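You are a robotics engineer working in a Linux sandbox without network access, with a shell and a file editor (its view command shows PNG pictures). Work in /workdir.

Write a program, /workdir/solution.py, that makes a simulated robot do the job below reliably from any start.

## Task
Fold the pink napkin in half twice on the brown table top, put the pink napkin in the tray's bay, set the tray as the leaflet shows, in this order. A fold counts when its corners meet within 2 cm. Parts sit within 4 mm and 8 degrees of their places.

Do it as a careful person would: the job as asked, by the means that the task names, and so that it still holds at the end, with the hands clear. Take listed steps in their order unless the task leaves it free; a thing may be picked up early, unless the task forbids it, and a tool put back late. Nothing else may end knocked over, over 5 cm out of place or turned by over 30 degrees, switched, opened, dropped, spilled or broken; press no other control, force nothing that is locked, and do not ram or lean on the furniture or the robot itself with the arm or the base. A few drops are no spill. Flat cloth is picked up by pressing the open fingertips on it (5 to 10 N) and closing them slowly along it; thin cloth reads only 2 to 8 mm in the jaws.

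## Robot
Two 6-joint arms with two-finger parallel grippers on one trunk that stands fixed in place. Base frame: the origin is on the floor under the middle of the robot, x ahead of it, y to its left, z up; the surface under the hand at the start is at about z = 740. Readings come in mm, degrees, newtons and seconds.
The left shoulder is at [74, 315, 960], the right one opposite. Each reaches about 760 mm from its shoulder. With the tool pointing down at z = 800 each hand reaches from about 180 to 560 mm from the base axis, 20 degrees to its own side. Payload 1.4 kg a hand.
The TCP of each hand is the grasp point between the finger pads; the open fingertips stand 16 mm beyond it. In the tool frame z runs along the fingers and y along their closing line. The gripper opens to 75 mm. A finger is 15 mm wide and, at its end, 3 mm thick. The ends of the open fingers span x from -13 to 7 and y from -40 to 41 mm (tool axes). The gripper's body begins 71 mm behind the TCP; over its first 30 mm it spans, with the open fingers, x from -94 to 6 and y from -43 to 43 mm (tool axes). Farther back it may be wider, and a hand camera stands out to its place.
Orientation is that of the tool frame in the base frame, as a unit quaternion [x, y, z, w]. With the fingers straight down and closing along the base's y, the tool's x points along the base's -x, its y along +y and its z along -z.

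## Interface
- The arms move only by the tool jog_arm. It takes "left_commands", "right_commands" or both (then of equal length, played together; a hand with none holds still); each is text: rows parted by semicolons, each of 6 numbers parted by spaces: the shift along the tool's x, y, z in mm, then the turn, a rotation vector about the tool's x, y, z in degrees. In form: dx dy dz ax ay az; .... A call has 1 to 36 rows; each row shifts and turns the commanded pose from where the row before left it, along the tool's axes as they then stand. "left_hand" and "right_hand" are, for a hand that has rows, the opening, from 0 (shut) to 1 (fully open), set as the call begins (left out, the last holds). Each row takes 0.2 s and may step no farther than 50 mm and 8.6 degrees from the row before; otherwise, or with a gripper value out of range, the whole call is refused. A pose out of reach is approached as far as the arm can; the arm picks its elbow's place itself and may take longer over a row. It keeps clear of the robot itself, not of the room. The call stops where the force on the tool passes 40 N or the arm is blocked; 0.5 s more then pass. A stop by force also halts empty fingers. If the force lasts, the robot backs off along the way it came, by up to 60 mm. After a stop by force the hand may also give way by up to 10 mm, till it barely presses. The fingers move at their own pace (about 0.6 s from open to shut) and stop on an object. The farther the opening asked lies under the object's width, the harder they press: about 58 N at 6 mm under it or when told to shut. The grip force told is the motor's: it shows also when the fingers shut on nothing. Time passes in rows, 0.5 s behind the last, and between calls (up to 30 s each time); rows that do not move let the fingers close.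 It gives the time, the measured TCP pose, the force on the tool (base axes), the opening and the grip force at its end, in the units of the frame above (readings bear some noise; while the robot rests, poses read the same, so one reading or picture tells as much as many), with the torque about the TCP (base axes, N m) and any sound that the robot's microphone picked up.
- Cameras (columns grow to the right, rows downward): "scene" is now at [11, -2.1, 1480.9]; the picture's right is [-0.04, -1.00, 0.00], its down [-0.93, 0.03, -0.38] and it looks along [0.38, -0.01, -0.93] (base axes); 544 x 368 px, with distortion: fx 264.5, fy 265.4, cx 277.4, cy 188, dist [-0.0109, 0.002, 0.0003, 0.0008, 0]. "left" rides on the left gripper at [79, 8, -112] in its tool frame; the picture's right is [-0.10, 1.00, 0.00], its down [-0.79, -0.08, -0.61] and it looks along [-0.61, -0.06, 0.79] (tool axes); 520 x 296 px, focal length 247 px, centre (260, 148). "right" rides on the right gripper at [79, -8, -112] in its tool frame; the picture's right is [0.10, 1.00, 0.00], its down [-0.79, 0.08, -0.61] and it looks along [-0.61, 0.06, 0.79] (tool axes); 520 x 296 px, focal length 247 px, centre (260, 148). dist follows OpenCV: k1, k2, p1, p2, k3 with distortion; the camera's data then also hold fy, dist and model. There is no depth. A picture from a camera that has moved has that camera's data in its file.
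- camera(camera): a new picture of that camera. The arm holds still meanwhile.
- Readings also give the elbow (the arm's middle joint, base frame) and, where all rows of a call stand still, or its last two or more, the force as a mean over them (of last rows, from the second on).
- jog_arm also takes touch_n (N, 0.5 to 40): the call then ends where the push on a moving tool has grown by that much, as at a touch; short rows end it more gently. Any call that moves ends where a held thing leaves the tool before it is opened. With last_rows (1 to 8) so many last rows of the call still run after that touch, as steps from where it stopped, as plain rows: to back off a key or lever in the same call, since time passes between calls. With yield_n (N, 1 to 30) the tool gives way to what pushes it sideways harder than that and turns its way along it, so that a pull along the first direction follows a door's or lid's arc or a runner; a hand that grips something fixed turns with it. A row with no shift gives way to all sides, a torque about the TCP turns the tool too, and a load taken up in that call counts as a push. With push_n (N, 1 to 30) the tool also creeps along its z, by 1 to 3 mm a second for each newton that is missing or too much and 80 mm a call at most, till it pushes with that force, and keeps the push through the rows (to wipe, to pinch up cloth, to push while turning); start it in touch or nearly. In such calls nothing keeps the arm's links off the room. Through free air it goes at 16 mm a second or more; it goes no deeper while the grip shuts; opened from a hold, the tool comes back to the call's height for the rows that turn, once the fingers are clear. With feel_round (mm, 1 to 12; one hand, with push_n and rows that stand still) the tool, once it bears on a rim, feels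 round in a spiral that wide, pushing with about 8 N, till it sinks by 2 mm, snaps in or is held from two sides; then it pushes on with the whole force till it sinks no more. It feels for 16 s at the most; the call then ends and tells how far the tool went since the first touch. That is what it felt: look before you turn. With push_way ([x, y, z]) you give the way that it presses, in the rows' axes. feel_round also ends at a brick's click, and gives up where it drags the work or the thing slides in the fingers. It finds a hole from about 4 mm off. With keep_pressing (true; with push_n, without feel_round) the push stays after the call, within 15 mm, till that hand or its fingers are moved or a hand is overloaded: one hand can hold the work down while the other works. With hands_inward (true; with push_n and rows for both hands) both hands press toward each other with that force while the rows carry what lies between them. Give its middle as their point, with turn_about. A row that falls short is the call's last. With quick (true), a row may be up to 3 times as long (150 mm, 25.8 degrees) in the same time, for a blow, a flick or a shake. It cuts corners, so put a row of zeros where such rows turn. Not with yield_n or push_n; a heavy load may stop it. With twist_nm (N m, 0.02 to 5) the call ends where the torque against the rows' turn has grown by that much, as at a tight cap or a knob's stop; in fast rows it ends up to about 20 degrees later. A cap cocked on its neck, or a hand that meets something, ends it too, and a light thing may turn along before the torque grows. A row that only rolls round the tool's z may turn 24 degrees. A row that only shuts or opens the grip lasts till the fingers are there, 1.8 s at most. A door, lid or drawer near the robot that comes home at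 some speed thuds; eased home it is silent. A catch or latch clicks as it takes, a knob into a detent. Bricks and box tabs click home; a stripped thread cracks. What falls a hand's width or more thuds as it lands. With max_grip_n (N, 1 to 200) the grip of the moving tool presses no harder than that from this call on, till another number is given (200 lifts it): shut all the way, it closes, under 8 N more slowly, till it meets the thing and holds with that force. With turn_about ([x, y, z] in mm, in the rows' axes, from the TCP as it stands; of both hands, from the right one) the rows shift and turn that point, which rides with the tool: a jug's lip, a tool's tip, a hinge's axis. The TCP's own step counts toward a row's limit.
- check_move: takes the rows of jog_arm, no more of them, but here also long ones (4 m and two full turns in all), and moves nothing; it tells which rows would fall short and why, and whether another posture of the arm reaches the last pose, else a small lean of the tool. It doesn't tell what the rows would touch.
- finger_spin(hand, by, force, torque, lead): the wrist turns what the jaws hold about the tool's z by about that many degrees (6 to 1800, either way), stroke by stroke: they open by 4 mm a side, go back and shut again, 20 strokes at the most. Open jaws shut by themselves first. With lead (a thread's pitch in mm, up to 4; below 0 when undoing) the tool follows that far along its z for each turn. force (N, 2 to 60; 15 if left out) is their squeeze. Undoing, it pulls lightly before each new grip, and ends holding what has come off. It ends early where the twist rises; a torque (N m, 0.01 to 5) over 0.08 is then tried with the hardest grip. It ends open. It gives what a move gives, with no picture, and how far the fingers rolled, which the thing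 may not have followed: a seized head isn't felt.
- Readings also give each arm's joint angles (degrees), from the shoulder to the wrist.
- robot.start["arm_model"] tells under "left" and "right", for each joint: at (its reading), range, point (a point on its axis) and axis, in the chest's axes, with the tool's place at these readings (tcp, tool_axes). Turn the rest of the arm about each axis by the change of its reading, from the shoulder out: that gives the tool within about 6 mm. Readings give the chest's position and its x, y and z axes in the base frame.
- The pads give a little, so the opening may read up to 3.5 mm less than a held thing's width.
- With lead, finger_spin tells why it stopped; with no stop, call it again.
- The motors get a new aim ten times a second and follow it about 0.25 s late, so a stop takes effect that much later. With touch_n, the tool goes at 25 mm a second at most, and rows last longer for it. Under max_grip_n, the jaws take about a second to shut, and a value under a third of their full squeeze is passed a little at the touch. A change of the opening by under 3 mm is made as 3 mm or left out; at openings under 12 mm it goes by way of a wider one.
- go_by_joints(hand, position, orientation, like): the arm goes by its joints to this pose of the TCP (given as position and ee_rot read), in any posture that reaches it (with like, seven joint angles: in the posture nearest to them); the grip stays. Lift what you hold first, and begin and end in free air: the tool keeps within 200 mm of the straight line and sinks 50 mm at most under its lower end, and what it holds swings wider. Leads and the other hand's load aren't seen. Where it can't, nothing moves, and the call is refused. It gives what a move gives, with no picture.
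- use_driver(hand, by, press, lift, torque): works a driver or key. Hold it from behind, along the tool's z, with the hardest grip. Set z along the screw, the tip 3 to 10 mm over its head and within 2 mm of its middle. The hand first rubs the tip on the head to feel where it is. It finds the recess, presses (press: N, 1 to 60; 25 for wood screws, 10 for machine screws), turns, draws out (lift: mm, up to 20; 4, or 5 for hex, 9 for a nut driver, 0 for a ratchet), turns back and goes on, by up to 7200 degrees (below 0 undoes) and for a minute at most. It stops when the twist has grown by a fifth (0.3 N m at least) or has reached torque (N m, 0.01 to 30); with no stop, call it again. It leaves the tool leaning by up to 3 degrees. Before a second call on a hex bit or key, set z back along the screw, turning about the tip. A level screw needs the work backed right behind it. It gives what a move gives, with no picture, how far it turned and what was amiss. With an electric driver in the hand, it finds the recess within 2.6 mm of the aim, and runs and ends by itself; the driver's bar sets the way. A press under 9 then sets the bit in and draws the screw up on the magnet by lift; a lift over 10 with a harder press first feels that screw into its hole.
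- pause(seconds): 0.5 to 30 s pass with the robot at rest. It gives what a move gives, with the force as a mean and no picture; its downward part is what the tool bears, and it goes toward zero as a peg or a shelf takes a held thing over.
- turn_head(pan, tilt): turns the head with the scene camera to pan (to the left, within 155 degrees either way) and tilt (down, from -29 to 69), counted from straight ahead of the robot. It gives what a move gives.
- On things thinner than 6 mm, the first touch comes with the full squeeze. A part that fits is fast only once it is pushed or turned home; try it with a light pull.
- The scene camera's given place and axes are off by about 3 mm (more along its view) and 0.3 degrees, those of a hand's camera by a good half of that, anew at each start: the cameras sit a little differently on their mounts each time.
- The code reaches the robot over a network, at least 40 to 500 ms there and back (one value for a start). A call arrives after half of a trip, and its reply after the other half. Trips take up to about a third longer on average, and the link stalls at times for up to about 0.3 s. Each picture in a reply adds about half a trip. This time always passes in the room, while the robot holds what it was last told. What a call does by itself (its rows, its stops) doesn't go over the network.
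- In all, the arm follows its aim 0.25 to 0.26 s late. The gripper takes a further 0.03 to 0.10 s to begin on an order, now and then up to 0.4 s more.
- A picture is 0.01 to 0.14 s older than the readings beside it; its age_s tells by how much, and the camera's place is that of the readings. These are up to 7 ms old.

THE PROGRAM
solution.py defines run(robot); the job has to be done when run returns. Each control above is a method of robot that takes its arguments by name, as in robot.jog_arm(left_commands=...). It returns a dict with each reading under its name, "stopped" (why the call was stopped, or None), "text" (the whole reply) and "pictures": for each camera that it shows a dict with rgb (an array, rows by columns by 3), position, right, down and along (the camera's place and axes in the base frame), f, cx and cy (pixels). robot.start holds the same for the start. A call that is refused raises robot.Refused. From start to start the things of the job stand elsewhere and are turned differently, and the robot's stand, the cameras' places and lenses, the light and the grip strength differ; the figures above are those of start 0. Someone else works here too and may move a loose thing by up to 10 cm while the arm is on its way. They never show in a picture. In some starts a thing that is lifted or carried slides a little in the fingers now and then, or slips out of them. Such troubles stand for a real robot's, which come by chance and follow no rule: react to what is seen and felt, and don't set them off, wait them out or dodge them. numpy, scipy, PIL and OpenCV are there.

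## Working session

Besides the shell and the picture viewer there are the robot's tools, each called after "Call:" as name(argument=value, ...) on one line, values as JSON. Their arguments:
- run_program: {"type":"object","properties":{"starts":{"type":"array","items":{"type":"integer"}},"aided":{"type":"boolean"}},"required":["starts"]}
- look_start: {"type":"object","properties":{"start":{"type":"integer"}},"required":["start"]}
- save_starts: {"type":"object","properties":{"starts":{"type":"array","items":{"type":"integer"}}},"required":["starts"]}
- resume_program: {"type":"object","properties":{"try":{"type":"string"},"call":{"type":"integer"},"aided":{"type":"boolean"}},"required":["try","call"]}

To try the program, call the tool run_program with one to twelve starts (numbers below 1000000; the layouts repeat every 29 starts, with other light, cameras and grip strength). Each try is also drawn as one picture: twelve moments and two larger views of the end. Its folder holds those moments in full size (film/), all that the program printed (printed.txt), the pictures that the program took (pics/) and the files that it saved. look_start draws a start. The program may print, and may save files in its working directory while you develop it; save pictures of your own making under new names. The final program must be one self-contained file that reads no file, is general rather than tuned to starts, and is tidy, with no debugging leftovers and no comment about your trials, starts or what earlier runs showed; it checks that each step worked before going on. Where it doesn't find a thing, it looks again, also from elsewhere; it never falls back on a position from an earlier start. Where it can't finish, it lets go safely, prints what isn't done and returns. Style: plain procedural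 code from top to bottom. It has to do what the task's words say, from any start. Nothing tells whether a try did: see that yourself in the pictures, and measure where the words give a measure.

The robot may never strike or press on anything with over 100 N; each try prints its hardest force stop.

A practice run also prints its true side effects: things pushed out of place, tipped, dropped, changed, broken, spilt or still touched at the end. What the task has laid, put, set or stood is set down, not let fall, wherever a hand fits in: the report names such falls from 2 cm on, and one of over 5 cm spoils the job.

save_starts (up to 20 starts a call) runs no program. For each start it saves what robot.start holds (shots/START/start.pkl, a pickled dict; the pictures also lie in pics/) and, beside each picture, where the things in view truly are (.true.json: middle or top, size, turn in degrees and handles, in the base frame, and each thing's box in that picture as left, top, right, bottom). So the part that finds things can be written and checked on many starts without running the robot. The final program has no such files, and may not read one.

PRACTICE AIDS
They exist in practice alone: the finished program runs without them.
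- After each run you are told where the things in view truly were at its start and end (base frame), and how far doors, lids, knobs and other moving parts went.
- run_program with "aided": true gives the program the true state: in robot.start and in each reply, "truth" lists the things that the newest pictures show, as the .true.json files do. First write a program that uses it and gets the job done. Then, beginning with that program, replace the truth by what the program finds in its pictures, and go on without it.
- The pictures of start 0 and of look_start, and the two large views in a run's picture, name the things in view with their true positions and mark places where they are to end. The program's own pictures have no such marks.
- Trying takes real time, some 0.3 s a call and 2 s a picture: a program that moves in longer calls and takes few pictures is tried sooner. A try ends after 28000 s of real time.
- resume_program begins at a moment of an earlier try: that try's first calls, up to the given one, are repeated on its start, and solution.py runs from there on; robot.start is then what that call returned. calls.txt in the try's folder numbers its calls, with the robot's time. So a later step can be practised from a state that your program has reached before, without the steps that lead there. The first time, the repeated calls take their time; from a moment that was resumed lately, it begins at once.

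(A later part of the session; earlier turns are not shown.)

```bash
cd /workdir/dev; cat src/40_napkin.py
```

```text
# ---------------------------------------------------------------- the napkin: what all steps share

NAPKIN = 324.0
PINCH_WIDTH = 50.0


def flat_pose(point, yaw):
    return shift([point[0], point[1], TABLE]) @ turn(Z, yaw)


def napkin_outline():
    """Points on the napkin's outline, as far as the head camera sees it."""
    view = look('scene')
    return on_plane(view, napkin_edge(view), TABLE + 2)


def find_napkin():
    for _ in range(3):
        park_both()
        outline = napkin_outline()
        if len(outline) > 60:
            return outline
    raise Mishap('the napkin is not to be seen')


def expect_napkin(outline):
    """Make sure that the napkin still lies within this outline."""
    gaps = norm(napkin_outline()[:, None] - outline, axis=-1).min(1)
    dbg('still', len(gaps), np.percentile(gaps, 75) if len(gaps) else -1)  # DEV
    if len(gaps) > 30 and np.percentile(gaps, 75) > 10:
        raise Mishap('the napkin has been moved')


def edge_at(points, axis, way, low=-999, high=999):
    """Where an outline ends along an axis, going this way, between two values of the other axis."""
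    reach = way * points[(points[:, 1 - axis] > low) & (points[:, 1 - axis] < high), axis]
    return way * np.median(reach[reach > np.percentile(reach, 97) - 14]) if len(reach) > 3 else np.nan


def sure(*measures):
    if np.isnan(measures).any():
        raise Mishap('an edge of the napkin is not to be seen')
    return measures


def napkin_frame(outline):
    """The level pose in the middle of the near edge, with the napkin's depth and width."""
    frame = flat_pose(outline.mean(0), (cv2.minAreaRect(outline[:, :2].astype(np.float32))[2] + 45) % 90 - 45)
    for _ in range(2):
        local = carried(inv(frame), outline)
        right, left = (edge_at(local, Y, way) for way in (-1, 1))
        inner = (right + left) / 2
        nears = sure(edge_at(local, X, -1, right, inner), edge_at(local, X, -1, inner, left))
        skew = np.degrees(2 * (nears[0] - nears[1]) / (left - right))
        frame = frame @ shift([np.mean(nears), inner, 0]) @ turn(Z, skew)
    return frame, edge_at(carried(inv(frame), outline), X, 1), left - right


def tip_pose(point, yaw, pitch):
    """The tool pose whose fingertips touch down at this point."""
    pose = tool_pose(point, yaw, pitch)
    lean = (UP @ pose[..., :3, :3])[..., :1]
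    return pose @ shift(np.array([1.5, 0, 0]) - FINGERTIP + np.clip(lean / 0.1, -1, 1) * [7.5, 0, 0])


def fingertips(hand):
    return place_of(tool(hand) @ shift(FINGERTIP - [1.5, 0, 0]))


def leaning(pose, toward, angle):
    """The pose with the hand leant over toward a heading, about its fingertips."""
    tip = shift(place_of(pose @ shift(FINGERTIP))) @ turn(Z, toward)
    return tip @ turn(Y, angle) @ inv(tip) @ pose


def eased(hand, path):
    """The path with the hand leant toward its shoulder wherever the joints need that."""
    tilts, back = np.arange(0, 56, 4), bearing(hand, place_of(path)) + 180
    slack = np.minimum(leeway(hand, leaning(path, back, tilts[:, None])), 8)
    need = gaussian_filter1d(maximum_filter1d(tilts[slack.argmax(0)], 7).astype(float), 1.3)
    return leaning(path, back, need)


def room_for_both(paths, width=12):
    return min(clearance(hand, paths[hand][::2], width, table=20, other=paths[OTHER[hand]][::2]).min()
               for hand in SIDE)


def room_on_table(frame, low, high):
    """How far a patch keeps from the table's edge and from all that stands on the table."""
    points = carried(frame, np.array(list(product(*np.linspace(low, high, 12).T, [8]))))
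    gaps = [gap_to_edge(points), gap_to_fittings(points)]
    return np.min(gaps + [gap_to_thing(thing, points) for thing in WORLD.things])


def approach(hand, pose, width, height=25):
    reach_for(hand, raised(pose, height), 1.5, max_grip_n=200, **{hand + '_hand': width / JAWS})


def lift_off(hands, height=22):
    for hand in hands:
        ARM[hand].push = np.zeros(3)
    follow({hand: line(tool(hand), raised(tool(hand), height), count=5) for hand in hands}, free=False)
    for hand in hands:
        renew_aim(hand)


def expect_cloth(*hands):
    if not all(1.0 < ARM[hand].width < 14 for hand in hands):
        raise Mishap('the fingers have missed the napkin')


def draw_off(width, ways):
    """Open the fingers to this width and take them off the cloth by way of these shifts."""
    jog({hand: np.zeros((3, 6)) for hand in ways}, **{hand + '_hand': width / JAWS for hand in ways})
    follow({hand: lines([ARM[hand].goal] + [shift(by) @ ARM[hand].goal for by in way], 7)
            for hand, way in ways.items()})


# ---------------------------------------------------------------- turning it over, and the first fold

def pinch(grips, force=7):
    """Press the open fingertips on the cloth and close them along it."""
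    follow({hand: line(tool(hand), raised(grip, 8), count=4) for hand, grip in grips.items()})
    follow({hand: line(raised(grip, 8), raised(grip, -2), count=4) for hand, grip in grips.items()}, free=False)
    for hand in grips:
        ARM[hand].push = -force * UP
    follow({hand: [raised(grip, -2)] for hand, grip in grips.items()}, free=False)
    jog({hand: np.zeros((14, 6)) for hand in grips}, push_n=force, **{hand + '_hand': 0.0 for hand in grips})
    lift_off(grips, 12)
    r4('pinched')  # DEV
    expect_cloth(*grips)


def line_across(outline, row):
    """The level pose in the middle of the line this far from the near edge, and the line's length."""
    near, _, width = napkin_frame(outline)
    local, ends = carried(inv(near), outline), []
    for side in (1, -1):
        x = edge_at(local, X, -1, *sorted(side * (width / 2 - np.array([14, 50])))) + row
        ends.append(sure(x, edge_at(local, Y, side, x - 25, x + 25), 0))
    left, right = carried(near, np.array(ends))
    return flat_pose((left + right) / 2, heading(left - right) - 90), norm(left - right)


def lay_paths(start, end, width, keys, lean, pitches):
    """Paths that lift the napkin by a line across it and lay it down again, this line leading.

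    The keys are (x from the end, height, rows) on the way.
    """
    paths = {}
    for (hand, side), pitch in zip(SIDE.items(), pitches):
        grip = tip_pose([0, side * (width / 2 - 11), 1], -90 * side, pitch)
        held = leaning(shift([0, side * max(2, 160 - width / 2), 0]) @ grip, 180, lean)
        poses = [start @ raised(grip, 12)] + [end @ shift([x, 0, height]) @ held for x, height, _ in keys]
        legs = [line(*leg, count=key[2]) for *leg, key in zip(poses, poses[1:], keys)]
        paths[hand] = np.concatenate([[start @ grip], eased(hand, np.concatenate(legs))])
    return paths


def plan_lay(start, ends, width, keys_to, leans):
    """The paths to the first of these ends that leave the hands room."""
    choices = []
    for hand, side in SIDE.items():
        pitches = np.array([0, 10, 20, 30, -6, -14, -25, -35])
        grips = start @ tip_pose(np.tile([0, side * (width / 2 - 11), 1.0], (8, 1)), -90 * side, pitches)
        room = clearance(hand, grips, PINCH_WIDTH, table=20, other=parking_pose(OTHER[hand]))
        choices.append(pitches[(room > 7) & (leeway(hand, grips) > 4)])
    pairs = sorted(product(choices[0], choices[1][:2]), key=norm)
    for end, lean, pitches in product(ends[:8], leans, pairs):
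        paths = lay_paths(start, end, width, keys_to(end), lean, pitches)
        if room_for_both(paths) > 7:
            dbg('lay', pose_step(end)[[0, 1, 5]], np.array(pitches), lean, keys_to(end)[1][0])  # DEV
            return paths
    raise Crowded('the hands have no room beside the napkin')


def lift_and_lay(outline, paths, width, last_rows):
    """Before the last rows the hands stop, so that the napkin hangs still."""
    for hand, path in paths.items():
        approach(hand, path[0], width)
    expect_napkin(outline)
    pinch({hand: path[0] for hand, path in paths.items()})
    follow({hand: path[1:-last_rows] for hand, path in paths.items()})
    r4('hang')  # DEV
    follow({hand: path[-last_rows:] for hand, path in paths.items()})
    r4('laid')  # DEV


def places_to_lay(near, goal_x, low, high, rate):
    """Level poses in line with the napkin whose patch has room, the best rated first."""
    ends = [near @ shift([goal_x - near[0, 3] + x, y, 0]) @ turn(Z, yaw)
            for x, y, yaw in product(range(-40, 81, 20), range(-8, 25, 8), (0, -heading(near[:3, 0])))]
    rooms = np.array([room_on_table(end, low, high) for end in ends])
    rated = [(rate(end) + min(room, 15), end) for end, room in zip(ends, rooms) if room > -2]
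    return [end for _, end in sorted(rated, key=lambda entry: -entry[0])]


def turn_napkin_over(attempt):
    """Its corners nest best when the folds are made from its other side."""
    outline = find_napkin()
    start, width = line_across(outline, FLIPROW)
    hang = NAPKIN - FLIPROW - PINCH_WIDTH / 2
    goal_x = max(WORLD.table[0] - TABLE_HALF[0] + 22 + hang, 520)
    dbg('line', pose_step(start)[[0, 1, 5]], width)  # DEV

    def keys_to(end):
        return ((start[0, 3] - end[0, 3] + 80, hang + 45, 20), (-hang - 50, hang + 45, 10),
                (-hang - 35, hang + 10, 6), (-40, 14, 27), (0, 7, 6))

    ends = places_to_lay(start, goal_x, (-hang - 5, -width / 2), (22, width / 2),
                         lambda end: -0.2 * abs(end[0, 3] - goal_x))
    lift_and_lay(outline, plan_lay(start, ends, width - 4 * (attempt % 3), keys_to, (0, 15, 30)), PINCH_WIDTH, 33)
    draw_off(16, {hand: ([12, 0, 3], [12, 0, 48]) for hand in SIDE})


def first_fold(attempt):
    outline = find_napkin()
    start, width = line_across(outline, NAPKIN / 2)
    dbg('line', pose_step(start)[[0, 1, 5]], width, 'depth', napkin_frame(outline)[1])  # DEV

    def keys_to(end):
        trail = np.clip(WORLD.leaflet[0, 3] - end[0, 3] - 5, 165, 220)
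        return ((start[0, 3] - end[0, 3], 185, 12), (trail, 183, 10), (trail, 155, 5), (0.59 * trail, 95, 12), (0, 7, 18))

    def rate(end):
        return min(hold_room(end @ shift([-10, -width / 2, 0])), 14) - 0.1 * abs(end[0, 3] - 385)

    ends = places_to_lay(start, 380, (-14, -width / 2), (NAPKIN / 2, width / 2), rate)
    paths = plan_lay(start, ends, width - 4 * (attempt % 3), keys_to, (30, 15))
    lift_and_lay(outline, paths, PINCH_WIDTH - 10 * (attempt % 2), 30)
    draw_off(16, {hand: ([-30, 0, 3], [-30, 0, 48]) for hand in SIDE})


# ---------------------------------------------------------------- the second fold

# Where the hands take the strip, from the right end of its crease: (across, along).
CREASE_HOLD, CORNER_HOLD = np.array([16.0, 36, 0]), np.array([126.0, 20, 0])


def scoop_pose(point, yaw, lean, width, swing=0):
    """The hand on its side, with its lower fingertip at this point."""
    pose = tool_pose(point, yaw, lean, 90) @ turn(Y, swing) @ shift([1.5, width / 2, -16])
    return raised(pose, point[2] - carried(pose, finger_points(width, -1))[:, 2].min())


def hold_poses(strip):
    """Where the left hand scoops the crease, and where the right one goes under the end and stops."""
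    return (strip @ scoop_pose(CREASE_HOLD, -20, 40, 30),
            strip @ scoop_pose([55, CORNER_HOLD[1] + 8, 0], 102, 40, 50, -15),
            strip @ scoop_pose(CORNER_HOLD, 102, 40, 50, -15))


def hold_room(strip):
    crease, entry, corner = hold_poses(strip)
    left = np.array([shift(-30 * strip[:3, 0]) @ crease, crease])
    right = np.array([shift(-30 * strip[:3, 1] + 8 * UP) @ entry, corner])
    return min(clearance(hand, poses, 40, table=20, other=parking_pose(OTHER[hand])).min()
               for hand, poses in zip(SIDE, (left, right)))


def feel_table(hand, pose):
    """Touch down at a pose on the table. Gives how much higher the table seems there."""
    follow({hand: line(tool(hand), raised(pose, -10), count=8)}, free=False)
    return carried(tool(hand), finger_points(ARM[hand].width, -1))[:, 2].min() - TABLE


def slide_to(hand, goal):
    """Slide a fingertip along the table, making up for what friction holds it back."""
    follow({hand: line(tool(hand), goal, 5)}, free=False)
    aim = goal
    for _ in range(3):
        miss = np.minimum(place_of(goal - tool(hand)), [99, 99, 0])
        if norm(miss) > 2:
            aim = shift(0.7 * miss) @ aim
            follow({hand: [aim]}, free=False)


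def clamp(hand, pose, width):
    """Bring the upper finger down on what lies on the lower one."""
    end = pose @ shift([0, 6 - width / 2, 0])
    follow({hand: line(pose, end, count=3)}, free=False, **{hand + '_hand': 12 / JAWS})
    open_to(hand, 0, 4)
    expect_cloth(hand)


def scoop(hand, pose, width, run_up):
    """Slide the lower finger under a crease and take it."""
    pose = raised(pose, feel_table(hand, shift(-run_up) @ pose))
    slide_to(hand, pose)
    clamp(hand, raised(pose, 3), width)


def take_strip_end(outline, strip):
    """The left hand lifts the crease, so that the right one gets under both layers of the end."""
    across, along = strip[:3, 0], strip[:3, 1]
    crease, entry, corner = hold_poses(strip)
    approach('left', shift(-30 * across) @ crease, 30, 18)
    expect_napkin(outline)
    scoop('left', crease, 30, 30 * across)
    r4('crease')  # DEV
    held = tool('left')
    glide('left', shift(42 * UP + 12 * along + 10 * across) @ leaning(held, heading(along), 30), 8)
    start = shift(-32 * along + 8 * UP) @ entry
    approach('right', start, 50)
    follow({'right': lines([tool('right'), start, raised(entry, 3)], 7)})
    height = feel_table('right', entry) + 2
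    glide('right', raised(entry, height), 6)
    follow({'right': line(tool('right'), raised(corner, height), count=16),
            'left': line(tool('left'), raised(held, 4), count=16)})
    clamp('right', raised(corner, height), 50)
    r4('corner')  # DEV


def carry_paths(yaw, goals):
    """Arcs over the strip's middle. The left hand rolls, as when turning a page."""
    angles = np.linspace(0, np.pi, 37)[1:]
    shares, paths = 0.35 * (1 - np.cos(angles)) + 0.3 * angles / np.pi, {}
    for hand, goal in goals.items():
        start = fingertips(hand)
        height = ARC * norm(goal - start) / 2 - 20
        points = start + np.outer(shares, goal - start) + np.outer(height * np.sin(angles), UP)
        if hand == 'left':
            turned = np.clip((angles / np.pi - 0.05) / 0.8, 0, 1)
            poses = tool_pose(points, yaw - 20 + 8 * turned, 40 + 15 * np.sin(angles), 90 - 165 * turned)
        else:
            poses = tool_pose(points, yaw + 102, 40 - 25 * shares, 90) @ turn(Y, -15)
        paths[hand] = eased(hand, poses @ shift([1.5, 0, 0] - FINGERTIP))
    return paths


def second_fold(attempt):
    outline = find_napkin()
    near = napkin_frame(outline)[0]
    local = carried(inv(near), outline)
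    right, left = sure(*(edge_at(local, Y, way, 40, 140) for way in (-1, 1)))
    crease, far = sure(*(edge_at(local, X, way, right + 15, right + 60) for way in (-1, 1)))
    strip = near @ shift([crease - 4, right, 0])
    dbg('strip', pose_step(strip)[[0, 1, 5]], 'size', far - crease, left - right, 'c', carried(inv(strip), C())[:, :2].ravel().astype(int))  # DEV
    take_strip_end(outline, strip)
    holds = {hand: carried(inv(strip), fingertips(hand)[None])[0] for hand in SIDE}

    # Pull the strip taut and toward the right arm, then see where its other end has got to.
    follow({hand: lines([tool(hand), raised(tool(hand), 25), shift(35 * UP - pull * strip[:3, 1]) @ tool(hand)], 7)
            for hand, pull in zip(SIDE, PULLS)})
    expect_cloth(*SIDE)
    local, end = carried(inv(strip), napkin_outline()), left - right - 80
    seen = edge_at(local, Y, 1, 100, 150) - 4, edge_at(local, X, 1, end - 70, end - 15)
    dbg('end', np.array(seen), 'guess', end, 'c', carried(inv(strip), C())[:, :2].ravel().astype(int), 'holds', holds['left'][:2], holds['right'][:2])  # DEV
    end = (seen[0] + end) / 2 if abs(seen[0] - end) < 12 else end
    side = seen[1] - (far - crease + 4) if abs(seen[1] - NAPKIN / 2) < 45 else 0

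    goals = carried(strip, np.array([[side + CREASE_HOLD[0], end - CREASE_HOLD[1] - NSHORT, 26],
                                     [side + CORNER_HOLD[0] + FSIDE, end - CORNER_HOLD[1] - FSHORT, 12]]))
    follow(carry_paths(heading(strip[:3, 0]), dict(zip(SIDE, goals))))
    r4('landed')  # DEV
    across, along = strip[:3, 0], strip[:3, 1]
    draw_off(14, {'left': (-32 * across + 8 * UP, -36 * across + 50 * UP),
                  'right': (15 * along + 14 * UP, 15 * along + 55 * UP)})


# ---------------------------------------------------------------- into the bay

BAY_X = -35.0


def drag_path(grip, goal):
    """Low over the tray's wall, so that the napkin trails flat behind its crease."""
    way = unit(place_of(goal - grip) * [1, 1, 0])
    keys = [grip, shift(36 * UP + 30 * way) @ grip, shift((36 - TRAY_FLOOR) * UP - 50 * way) @ goal, goal]
    return eased('right', lines(keys, 9))


def put_napkin_in_bay(attempt):
    """The left hand holds the napkin down while the right one scoops its crease."""
    outline = find_napkin()
    find_tray_again(look('scene'))
    frame = flat_pose(outline.mean(0), heading(WORLD.tray[:3, 0]))
    local = carried(inv(frame), outline)
    near, far = (edge_at(local, X, way) for way in (-1, 1))
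    crease = frame @ shift(sure((near + far) / 2, edge_at(local, Y, -1, near + 50, far - 50), 0))
    dbg('quarter', place_of(crease), far - near, edge_at(local, Y, 1) - edge_at(local, Y, -1))  # DEV
    anchor, grip = crease @ tip_pose([0, 95, 0], -90, 25), crease @ scoop_pose([0, 20, 0], 90, 40, 50)
    approach('left', anchor, 0, 40)
    approach('right', shift(-36 * crease[:3, 1]) @ grip, 50, 18)
    expect_napkin(outline)
    follow({'left': line(tool('left'), raised(anchor, 4), 6)}, free=False)
    ARM['left'].push = -3 * UP
    follow({'left': [raised(anchor, 4)]}, free=False)
    scoop('right', grip, 50, 36 * crease[:3, 1])
    r4('scooped')  # DEV
    lift_off(['left'], 50)
    goal = WORLD.tray @ shift([BAY_X, -85, TRAY_FLOOR + 3]) @ inv(crease) @ grip @ shift([0, -19, 0])
    follow({'right': drag_path(tool('right'), goal)})
    r4('there')  # DEV
    open_to('right', 16)
    away, there = -crease[:3, 1], ARM['right'].goal
    follow({'right': eased('right', lines([there, shift(24 * away + 8 * UP) @ there, shift(30 * away + 60 * UP) @ there], 6))})
    WORLD.bay_top = 36.0


FLIPROW, ARC, PULLS, NSHORT, FSHORT, FSIDE = 48, 0.7, (72, 82), 10, 14, 5
```

```bash
cd /workdir/dev; cat src/10_core.py src/20_plan.py
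```

```text
"""Fold the napkin twice, lay it in the tray's bay, then set the tray as the leaflet shows.

Lengths are in mm and angles in degrees. A pose is a 4 x 4 matrix in the base frame.
"""
from itertools import product
from types import SimpleNamespace as Record

import cv2
import numpy as np
from numpy.linalg import inv, norm
from scipy.ndimage import gaussian_filter1d, map_coordinates, maximum_filter1d
from scipy.optimize import least_squares
from scipy.spatial.transform import Rotation

TABLE = 740.0
SIDE = {'left': 1, 'right': -1}
OTHER = {'left': 'right', 'right': 'left'}
X, Y, Z = 0, 1, 2
UP = np.array([0.0, 0.0, 1.0])
JAWS = 75.0
FINGERTIP = np.array([0.0, 0.0, 16.0])
CAMERA = np.array([79.0, 0.0, -112.0])
JOINT_STIFFNESS = np.array([1.4, 1.4, 1.4, 0.19, 0.19, 0.19])  # N m a degree
JOINT_RANGE = np.array([[-148, 173], [-88, 118], [22, 175], [-88, 88], [2, 178], [-118, 118]])

ARM = {}
WORLD = Record(things=[], wood={}, bay_top=20.0, surveyed=False)


class Mishap(Exception):
    """A step has gone wrong."""


class Crowded(Mishap):
    """A step cannot be planned for lack of room."""


# ---------------------------------------------------------------- poses

def shift(by):
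    by = np.asarray(by, float)
    pose = np.zeros(by.shape[:-1] + (4, 4)) + np.eye(4)
    pose[..., :3, 3] = by
    return pose


def turn(axis, angle):
    angle = np.radians(angle)
    i, j = (axis + 1) % 3, (axis + 2) % 3
    pose = np.zeros(np.shape(angle) + (4, 4)) + np.eye(4)
    pose[..., i, i] = pose[..., j, j] = np.cos(angle)
    pose[..., j, i] = np.sin(angle)
    pose[..., i, j] = -np.sin(angle)
    return pose


def step_pose(step):
    """The pose of a shift and a rotation vector."""
    pose = shift(step[..., :3])
    pose[..., :3, :3] = Rotation.from_rotvec(np.radians(step[..., 3:])).as_matrix()
    return pose


def pose_step(pose):
    return np.r_[pose[:3, 3], np.degrees(Rotation.from_matrix(pose[:3, :3]).as_rotvec())]


def tool_pose(point, yaw, pitch, roll=0.0):
    """Fingers down, then swung forward by pitch toward the heading yaw."""
    return shift(point) @ turn(Z, yaw) @ turn(Y, 180 - np.asarray(pitch)) @ turn(Z, roll)


def place_of(pose):
    return pose[..., :3, 3]


def carried(pose, points):
    return points @ np.swapaxes(pose[..., :3, :3], -1, -2) + pose[..., None, :3, 3]


def raised(pose, height):
    return shift(height * UP) @ pose


def heading(vector):
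    return np.degrees(np.arctan2(vector[..., 1], vector[..., 0]))


def level(angle):
    angle = np.radians(angle)
    return np.stack([np.cos(angle), np.sin(angle), 0 * angle], -1)


def unit(vector):
    return vector / (norm(vector, axis=-1, keepdims=True) + 1e-9)


def line(start, end, pace=28.0, count=None):
    """Poses from start (left out) to end, pace mm or a fifth as many degrees apart."""
    step = pose_step(inv(start) @ end)
    count = count or int(max(norm(step[:3]), 5 * norm(step[3:])) / pace) + 1
    return start @ step_pose(np.outer(np.arange(1, count + 1) / count, step))


def lines(poses, pace=28.0):
    return np.concatenate([line(a, b, pace) for a, b in zip(poses, poses[1:])])


# ---------------------------------------------------------------- kinematics

def root(hand):
    return np.array([60.0, 300.0 * SIDE[hand], 960.0])


def chain(hand, joints):
    """Poses of elbow, wrist, knuckle and tool."""
    side, q = SIDE[hand], np.moveaxis(joints, -1, 0)
    shoulder = shift(root(hand)) @ turn(Z, -side * q[0]) @ shift([20, 0, 0])
    elbow = shoulder @ turn(Y, q[1]) @ shift([0, 0, 264])
    wrist = elbow @ turn(Y, q[2] - 90) @ shift([245, 0, 60])
    knuckle = wrist @ turn(Y, q[3]) @ shift([74, 0, 0])
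    flange = knuckle @ turn(Z, side * (q[4] - 90)) @ turn(X, -side * q[5])
    return elbow, wrist, knuckle, flange @ shift([166.3, 0, -44]) @ turn(Y, 90)


def joints_for(hand, pose):
    """Joint angles of a tool pose; out of reach, the elbow's angle leaves its range."""
    side = SIDE[hand]
    knuckle = place_of(pose @ shift([-44, 0, -166.3])) - root(hand)
    yaw = heading(knuckle)
    flange = turn(Z, -yaw) @ pose @ turn(Y, -90)
    swing = np.degrees(np.arcsin(np.clip(flange[..., 1, 0], -1, 1)))
    dip = np.arctan2(-flange[..., 2, 0], flange[..., 0, 0])
    roll = np.degrees(np.arctan2(-flange[..., 1, 2], flange[..., 1, 1]))
    out = norm(knuckle[..., :2], axis=-1) - 20 - 74 * np.cos(dip)
    up = knuckle[..., 2] + 74 * np.sin(dip)
    upper, fore, span = 264.0, np.hypot(245, 60), np.hypot(out, up)
    lift = np.arccos(np.clip((upper ** 2 + span ** 2 - fore ** 2) / (2 * upper * span), -1, 1))
    bend = np.arccos(np.clip((span ** 2 - upper ** 2 - fore ** 2) / (2 * upper * fore), -1, 1))
    shoulder = np.degrees(np.arctan2(out, up) - lift)
    elbow = np.degrees(bend + np.arctan2(60, 245))
    wrist = np.degrees(dip) - shoulder - elbow + 90
    return np.stack([-side * yaw, shoulder, elbow, wrist, 90 + side * swing, -side * roll], -1)


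def motor_angles(hand, pose):
    """What the motors read when the tool truly has this pose."""
    errors = ARM[hand].errors
    return joints_for(hand, shift(-errors[6:9]) @ pose) - errors[:6]


def true_pose(hand, joints, errors):
    return shift(errors[6:9]) @ chain(hand, joints + errors[:6])[-1]


def leeway(hand, pose):
    """The least angle that a joint has left to its limit."""
    joints = motor_angles(hand, pose)
    return np.minimum(joints - JOINT_RANGE[:, 0], JOINT_RANGE[:, 1] - joints).min(-1)


def bearing(hand, point):
    return heading(np.asarray(point) - root(hand))


def tool(hand):
    return true_pose(hand, ARM[hand].joints, ARM[hand].errors)


# ---------------------------------------------------------------- motion

def start_arms(reply):
    """errors: joint offsets, shift of the arm's root and shift of its camera on the mount.

    goal is the pose last wanted, and aim the pose commanded for it. The joints trail that by sag,
    and by play against their way. push is the force that the hand is to exert.
    """
    for hand in SIDE:
        ARM[hand] = Record(errors=np.zeros(12), sag=np.zeros(6), way=np.zeros(6), push=np.zeros(3),
                           load=None, play=np.array([0.25, 0.7, 0.5, 0.45, 0.45, 0.3]))
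    take_readings(reply)
    for hand, arm in ARM.items():
        arm.aim = arm.goal = chain(hand, arm.joints)[-1]


def take_readings(reply):
    for hand, arm in ARM.items():
        pose = shift(reply[hand + '_position'])
        pose[:3, :3] = Rotation.from_quat(reply[hand + '_ee_rot']).as_matrix()
        arm.joints = joints_for(hand, pose)
        arm.width = reply[hand + '_gripper_width']
        arm.squeeze = reply[hand + '_grasp_force']
        arm.force = np.array(reply[hand + '_ft_force'])
    return reply


def jog(rows, **options):
    for hand, steps in rows.items():
        options[hand + '_commands'] = ';'.join(' '.join('%.3f' % v for v in row) for row in steps)
    return take_readings(WORLD.robot.jog_arm(**options))


def lead_for(hand, joints, force):
    """How far the soft joints must be led for the load's foot or the fingertips to push with this force."""
    end = ARM[hand].load.pose if ARM[hand].load else shift(FINGERTIP)
    places = place_of(chain(hand, joints + 0.01 * np.eye(7, 6))[-1] @ end)
    return (places[:6] - places[6]) @ force / np.radians(10) / JOINT_STIFFNESS


def rows_for(hand, poses, onward):
    """Rows that take the tool through these poses, leading each joint by what it trails.

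    The way of each joint counts from where it is or, going onward, from its last goal.
    """
    arm, rows = ARM[hand], []
    before = motor_angles(hand, arm.goal) if onward else arm.joints
    arm.goal = poses[-1]
    for joints in motor_angles(hand, poses):
        arm.way = np.where(abs(joints - before) > 0.03, np.sign(joints - before), arm.way)
        lead = arm.sag + arm.play * arm.way + lead_for(hand, joints, arm.push)
        step = pose_step(inv(arm.aim) @ chain(hand, joints + lead)[-1])
        step = (step / max(1, norm(step[:3]) / 49, norm(step[3:]) / 8.4)).round(3)
        arm.aim = arm.aim @ step_pose(step)
        rows.append(step)
        before = joints
    return rows


def follow(paths, free=True, onward=False, **options):
    """Play a path for each hand. In free air, learn how far the joints trail."""
    count = max(len(path) for path in paths.values()) + 1
    paths = {hand: np.array(path)[np.minimum(np.arange(count), len(path) - 1)]
             for hand, path in paths.items()}
    for part in np.array_split(np.arange(count), (count + 35) // 36):
        reply = jog({hand: rows_for(hand, path[part], onward) for hand, path in paths.items()}, **options)
        short = 'out of reach' in reply['text']
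        for hand in paths:
            arm = ARM[hand]
            if reply['stopped']:
                arm.aim = chain(hand, arm.joints)[-1]
            elif short:
                dbg('SHORT', [l for l in reply['text'].split('\n') if 'out of reach' in l])  # DEV
                renew_aim(hand)
        for arm in ARM.values():
            if arm.load and not holds_load(arm):
                raise Mishap('the %s has slipped out' % arm.load.kind)
        if reply['stopped'] and (free or 'left the tool' in reply['stopped']):
            raise Mishap(reply['stopped'])
        if reply['stopped'] or short:
            return False
    for hand, path in paths.items():
        arm = ARM[hand]
        miss = np.clip(motor_angles(hand, path[-1]) - arm.joints, -2, 2) * free
        arm.sag = np.clip(arm.sag + 0.8 * miss, -5, 5)
        arm.play = np.clip(arm.play + 0.2 * np.clip(miss, -0.5, 0.5) * arm.way, 0.1, 1.3)
    return True


def holds_load(arm):
    return arm.width > max(1.5, 0.4 * arm.load.width)


def settle(goals, within=1.0):
    """Correct the hands until they read their goals."""
    for _ in range(4):
        misses = {hand: pose_step(inv(goal) @ tool(hand)) for hand, goal in goals.items()}
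        off = {hand: [goals[hand]] for hand, miss in misses.items()
               if max(norm(miss[:3]), 2.5 * norm(miss[3:])) > within}
        if not off or not follow(off):
            return


def glide(hand, goal, pace=28.0, within=None, **options):
    """Go straight to a pose."""
    done = follow({hand: line(tool(hand), goal, pace)}, **options)
    if done and within:
        settle({hand: goal}, within)
    return done


def open_to(hand, width, rows=3, **options):
    jog({hand: np.zeros((rows, 6))}, **{hand + '_hand': float(np.clip(width / JAWS, 0, 1))}, **options)


def renew_aim(hand):
    """Calls that press or stop change the commanded pose; set it anew, in free air."""
    arm = ARM[hand]
    aim = chain(hand, arm.joints)[-1]
    try:
        take_readings(WORLD.robot.go_by_joints(
            hand=hand, position=place_of(aim).tolist(), like=np.insert(arm.joints, 2, 0).tolist(),
            orientation=Rotation.from_matrix(aim[:3, :3]).as_quat().tolist()))
    except WORLD.robot.Refused:
        return
    arm.aim, arm.sag = aim, np.zeros(6)


# ---------------------------------------------------------------- shapes and free space

# The round things as (height, radius) from the foot up.
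PROFILE = {
    'flute': [(0, 19), (20, 19), (65, 22.5), (85, 22.5), (118, 20.5)],
    'sleeve': [(0, 30.3), (44, 30.3)],
    'bottle': [(0, 26), (95, 26), (130, 15.5), (146, 12.7), (168, 12.3), (171, 13.6), (184, 13.6)],
    'vase': [(0, 16), (48, 16), (70, 7.7), (84, 9.2)],
    'rose': [(0, 2.7), (100, 2.7), (108, 16.5), (116, 11)],
    'block': [(0, 39), (43, 39)],
}
# A finger's sections as (z, least x, thickness) in the tool frame.
FINGER = np.array([(16, -9, 3), (4, -17, 4.5), (-8, -27, 7), (-20, -40, 11), (-32, -55, 16),
                   (-44, -74, 22), (-56, -88, 24), (-68, -88, 24)], float)
# Middles of the balls that make up the wrist, in the knuckle's frame.
KNUCKLE = np.array([(-37, 0, 0), (-37, 0, 45), (0, 0, 35), (0, 0, 60)], float)
TABLE_HALF = np.array([370.0, 640.0])
# In the tray's frame, whose origin lies on the table under its middle.
TRAY_HALF, TRAY_FLOOR = np.array([140.0, 132.0]), 8.0
RAIL_FRONT, RAIL_TOP = 63.7, 28.0
HOLE_X = 101.9
HOLES = {'left flute': (102.0, 19.7), 'sleeve': (32.0, 30.7), 'vase': (-39.05, 16.73),
         'right flute': (-102.0, 19.7)}


def height_of(kind):
    return PROFILE[kind][-1][0]


def radius_at(kind, height):
    return np.interp(height, *np.transpose(PROFILE[kind]))


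def finger_points(width, side):
    return np.array([(x, side * (width / 2 + out), z) for z, least, thick in FINGER
                     for x in np.linspace(least, 6, int((6 - least) / 16) + 2)
                     for out in (0, thick)])


def hand_balls(width):
    """The gripper with its camera as balls (x, y, z, radius) in the tool frame."""
    balls = [(*point, 0) for side in (1, -1) for point in finger_points(width, side)]
    balls += [(x, y, -76, 14) for x in (-80, -56, -32, -8) for y in (-32, -11, 11, 32)]
    balls += [(-44, 0, z, 34) for z in (-105, -135)] + [(-44, 0, -166, 45)]
    balls += [(x, 0, -132, 9) for x in (0, 20, 40, 60)]
    balls += [(x, y, z, 11) for x, z in ((77, -127), (94, -114), (98, -120), (82, -133))
              for y in (-20, 0, 20)]
    return np.array(balls, float)


def load_balls(load):
    """What the hand holds as balls in the tool frame."""
    heights = np.linspace(0, height_of(load.kind), int(height_of(load.kind) / 20) + 2)
    points = [radius_at(load.kind, z) * level(angle) + z * UP
              for z in heights for angle in range(0, 360, 36)]
    return np.c_[carried(load.pose, np.array(points)), np.zeros(len(points))]


def gap_to_thing(thing, points):
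    local = (points - place_of(thing.pose)) @ thing.pose[:3, :3]
    along = local[..., 2]
    aside = np.hypot(local[..., 0], local[..., 1]) - radius_at(thing.kind, along)
    beyond = np.maximum(-along, along - height_of(thing.kind))
    return np.where((aside > 0) & (beyond > 0), np.hypot(aside, beyond), np.maximum(aside, beyond))


def gap_to_box(pose, low, high, points):
    local = (points - place_of(pose)) @ pose[:3, :3]
    return np.maximum(low - local, local - high).max(-1)


def gap_to_edge(points):
    """How far points lie within the table's top."""
    return (TABLE_HALF - abs(points[..., :2] - WORLD.table[:2])).min(-1)


def ground_at(points):
    """How high over the table a thing rests at these points."""
    local = carried(inv(WORLD.tray), points)
    on_tray = (abs(local[..., :2]) < TRAY_HALF).all(-1)
    return on_tray * np.where(local[..., 0] > RAIL_FRONT, RAIL_TOP, WORLD.bay_top / 2)


def gap_to_fittings(points):
    """Distance to the robot's base plate, the leaflet and the tray."""
    gaps = [gap_to_box(np.eye(4), [-200, -430, 850], [160, 430, 872], points),
            gap_to_box(WORLD.leaflet @ turn(Y, 36), [0, -215, -20], [200, 215, 335], points),
            gap_to_box(WORLD.tray, [*-TRAY_HALF, -9], [RAIL_FRONT, TRAY_HALF[1], WORLD.bay_top], points),
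            gap_to_box(WORLD.tray, [RAIL_FRONT, -TRAY_HALF[1], -9], [*TRAY_HALF, RAIL_TOP], points)]
    return np.min(gaps, 0)


def body_points(hand, poses, width, load=None):
    """Middles and radii of the balls that make up hand, load and forearm at each pose."""
    balls = hand_balls(width)
    if load is not None:
        balls = np.vstack([balls, load_balls(load)])
    elbow, wrist, knuckle, _ = chain(hand, joints_for(hand, poses))
    forearm = np.stack([place_of(wrist + share * (elbow - wrist)) for share in (0, 0.2, 0.4, 0.7)], -2)
    links = [carried(poses, balls[:, :3]), forearm, carried(knuckle, KNUCKLE)]
    return np.concatenate(links, -2), np.r_[balls[:, 3], np.full(4 + len(KNUCKLE), 43)]


def gap_between(first, second):
    """The least distance between two sets of balls."""
    (points, radii), (others, other_radii) = ((p[..., r > 0, :], r[r > 0]) for p, r in (first, second))
    spans = norm(points[..., :, None, :] - others[..., None, :, :], axis=-1)
    return (spans - radii[:, None] - other_radii).min((-1, -2))


def clearance(hand, poses, width=JAWS, load=None, but=(), table=0.0, fittings=0.0, other=None, slack=2):
    """Room around the arm at each pose. The table and the fittings count as that much farther.

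    The other hand stands where it is, or at the poses given.
    """
    points, radii = body_points(hand, poses, width, load)
    gaps = [points[..., 2] - TABLE + table, gap_to_fittings(points) + fittings]
    gaps += [gap_to_thing(thing, points) for thing in WORLD.things
             if not any(thing is one for one in but)]
    room = (np.min(gaps, 0) - radii).min(-1)
    elbow = place_of(chain(hand, joints_for(hand, poses))[0])
    upper_arm = root(hand) + np.array([[0, -60], [0, 0], [0.2, 0], [0.4, 0], [0.6, 0]]) @ np.stack([elbow - root(hand), 0 * elbow + UP], -2)
    room = np.minimum(room, gap_between((points[..., :-8, :], radii[:-8]), (upper_arm, np.full(5, 58))))
    other = tool(OTHER[hand]) if other is None else other
    if norm(place_of(poses) - place_of(other), axis=-1).min(initial=999) < 500:
        room = np.minimum(room, gap_between((points, radii), body_points(OTHER[hand], other, width)))
    return np.where(leeway(hand, poses) > slack, room, -99)


def route(hand, goal, room):
    """The shortest way, keeping low with a load, that leaves this much room."""
    arm, start = ARM[hand], tool(hand)
    ends = place_of(np.array([start, goal]))
    end_room = clearance(hand, np.array([start, goal]), arm.width, arm.load, table=12, slack=-99)
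    end_room = np.maximum(end_room, [-40, -8]) - 2
    rng = np.random.default_rng(len(WORLD.things))
    ways = [(0, [start, goal])]
    for spread in rng.uniform(0, 1, 1500):
        top = ends[:, 2].min() + rng.uniform(0, 300) * spread ** 0.5
        way = [start]
        for share, pose in zip((0, 0.5, 1), (start, line(start, goal, count=2)[0], goal)):
            point = place_of(pose) + rng.normal(0, (130 if share == 0.5 else 35) * spread, 3)
            point[2] = max(top, place_of(pose)[2])
            if arm.load is None and share != 0.5:
                pose = pose @ turn(Y, rng.normal(0, 25 * spread)) @ turn(Z, rng.normal(0, 25 * spread))
            way.append(shift(point - place_of(pose)) @ pose)
        way.append(goal)
        length = norm(np.diff(place_of(np.array(way)), axis=0), axis=1).sum()
        ways.append((length + 150 * spread + (4 * (top - ends[:, 2].min()) if arm.load else 0), way))
    for _, way in sorted(ways, key=lambda entry: entry[0]):
        if leeway(hand, np.array(way[1:])).min() < 2:
            continue
        path = lines(way, 16)
        from_ends = norm(place_of(path)[:, None] - ends, axis=-1)
        need = end_room + 0.12 * from_ends + np.clip(-10 - end_room, 0, 0.4 * from_ends)
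        need = np.minimum(room, need.min(1))
        if all((clearance(hand, path[k::4], arm.width, arm.load, table=12) >= need[k::4]).all()
               for k in range(min(4, len(path)))):
            return way
    return None


def travel(hand, goal, within=None, rooms=(25, 15, 8), **options):
    """Go to a pose around all that stands on the table, if there is a way."""
    for room in rooms:
        way = route(hand, goal, room)
        if way:
            follow({hand: lines(way, 18 if ARM[hand].load else 32)}, **options)
            if within:
                settle({hand: goal}, within)
            return True
    return False


def reach_for(hand, goal, within=2.0, **options):
    if not travel(hand, goal, within, **options):
        raise Mishap('the %s hand finds no way' % hand)


def parking_pose(hand):
    return tool_pose([230, 480 * SIDE[hand], 1020], 45 * SIDE[hand], 20)


def park(hand):
    """Take the hand up and out of the head camera's view."""
    if norm(place_of(tool(hand) - parking_pose(hand))) > 30:
        reach_for(hand, parking_pose(hand), None, rooms=(25, 15, 8, 0, -8))
        renew_aim(hand)


def park_both():
    for hand in sorted(SIDE, key=lambda hand: -tool(hand)[2, 3]):
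        park(hand)


def rise_from_start():
    """Before anything is known: straight up, then aside, high above the table."""
    ways = {}
    for hand in SIDE:
        start = tool(hand)
        high = tool_pose([*place_of(start)[:2], 1025], bearing(hand, place_of(start)) / 2, 20)
        ways[hand] = lines([start, high, parking_pose(hand)])
    follow(ways, left_hand=1.0, right_hand=1.0)
    for hand in SIDE:
        renew_aim(hand)
```

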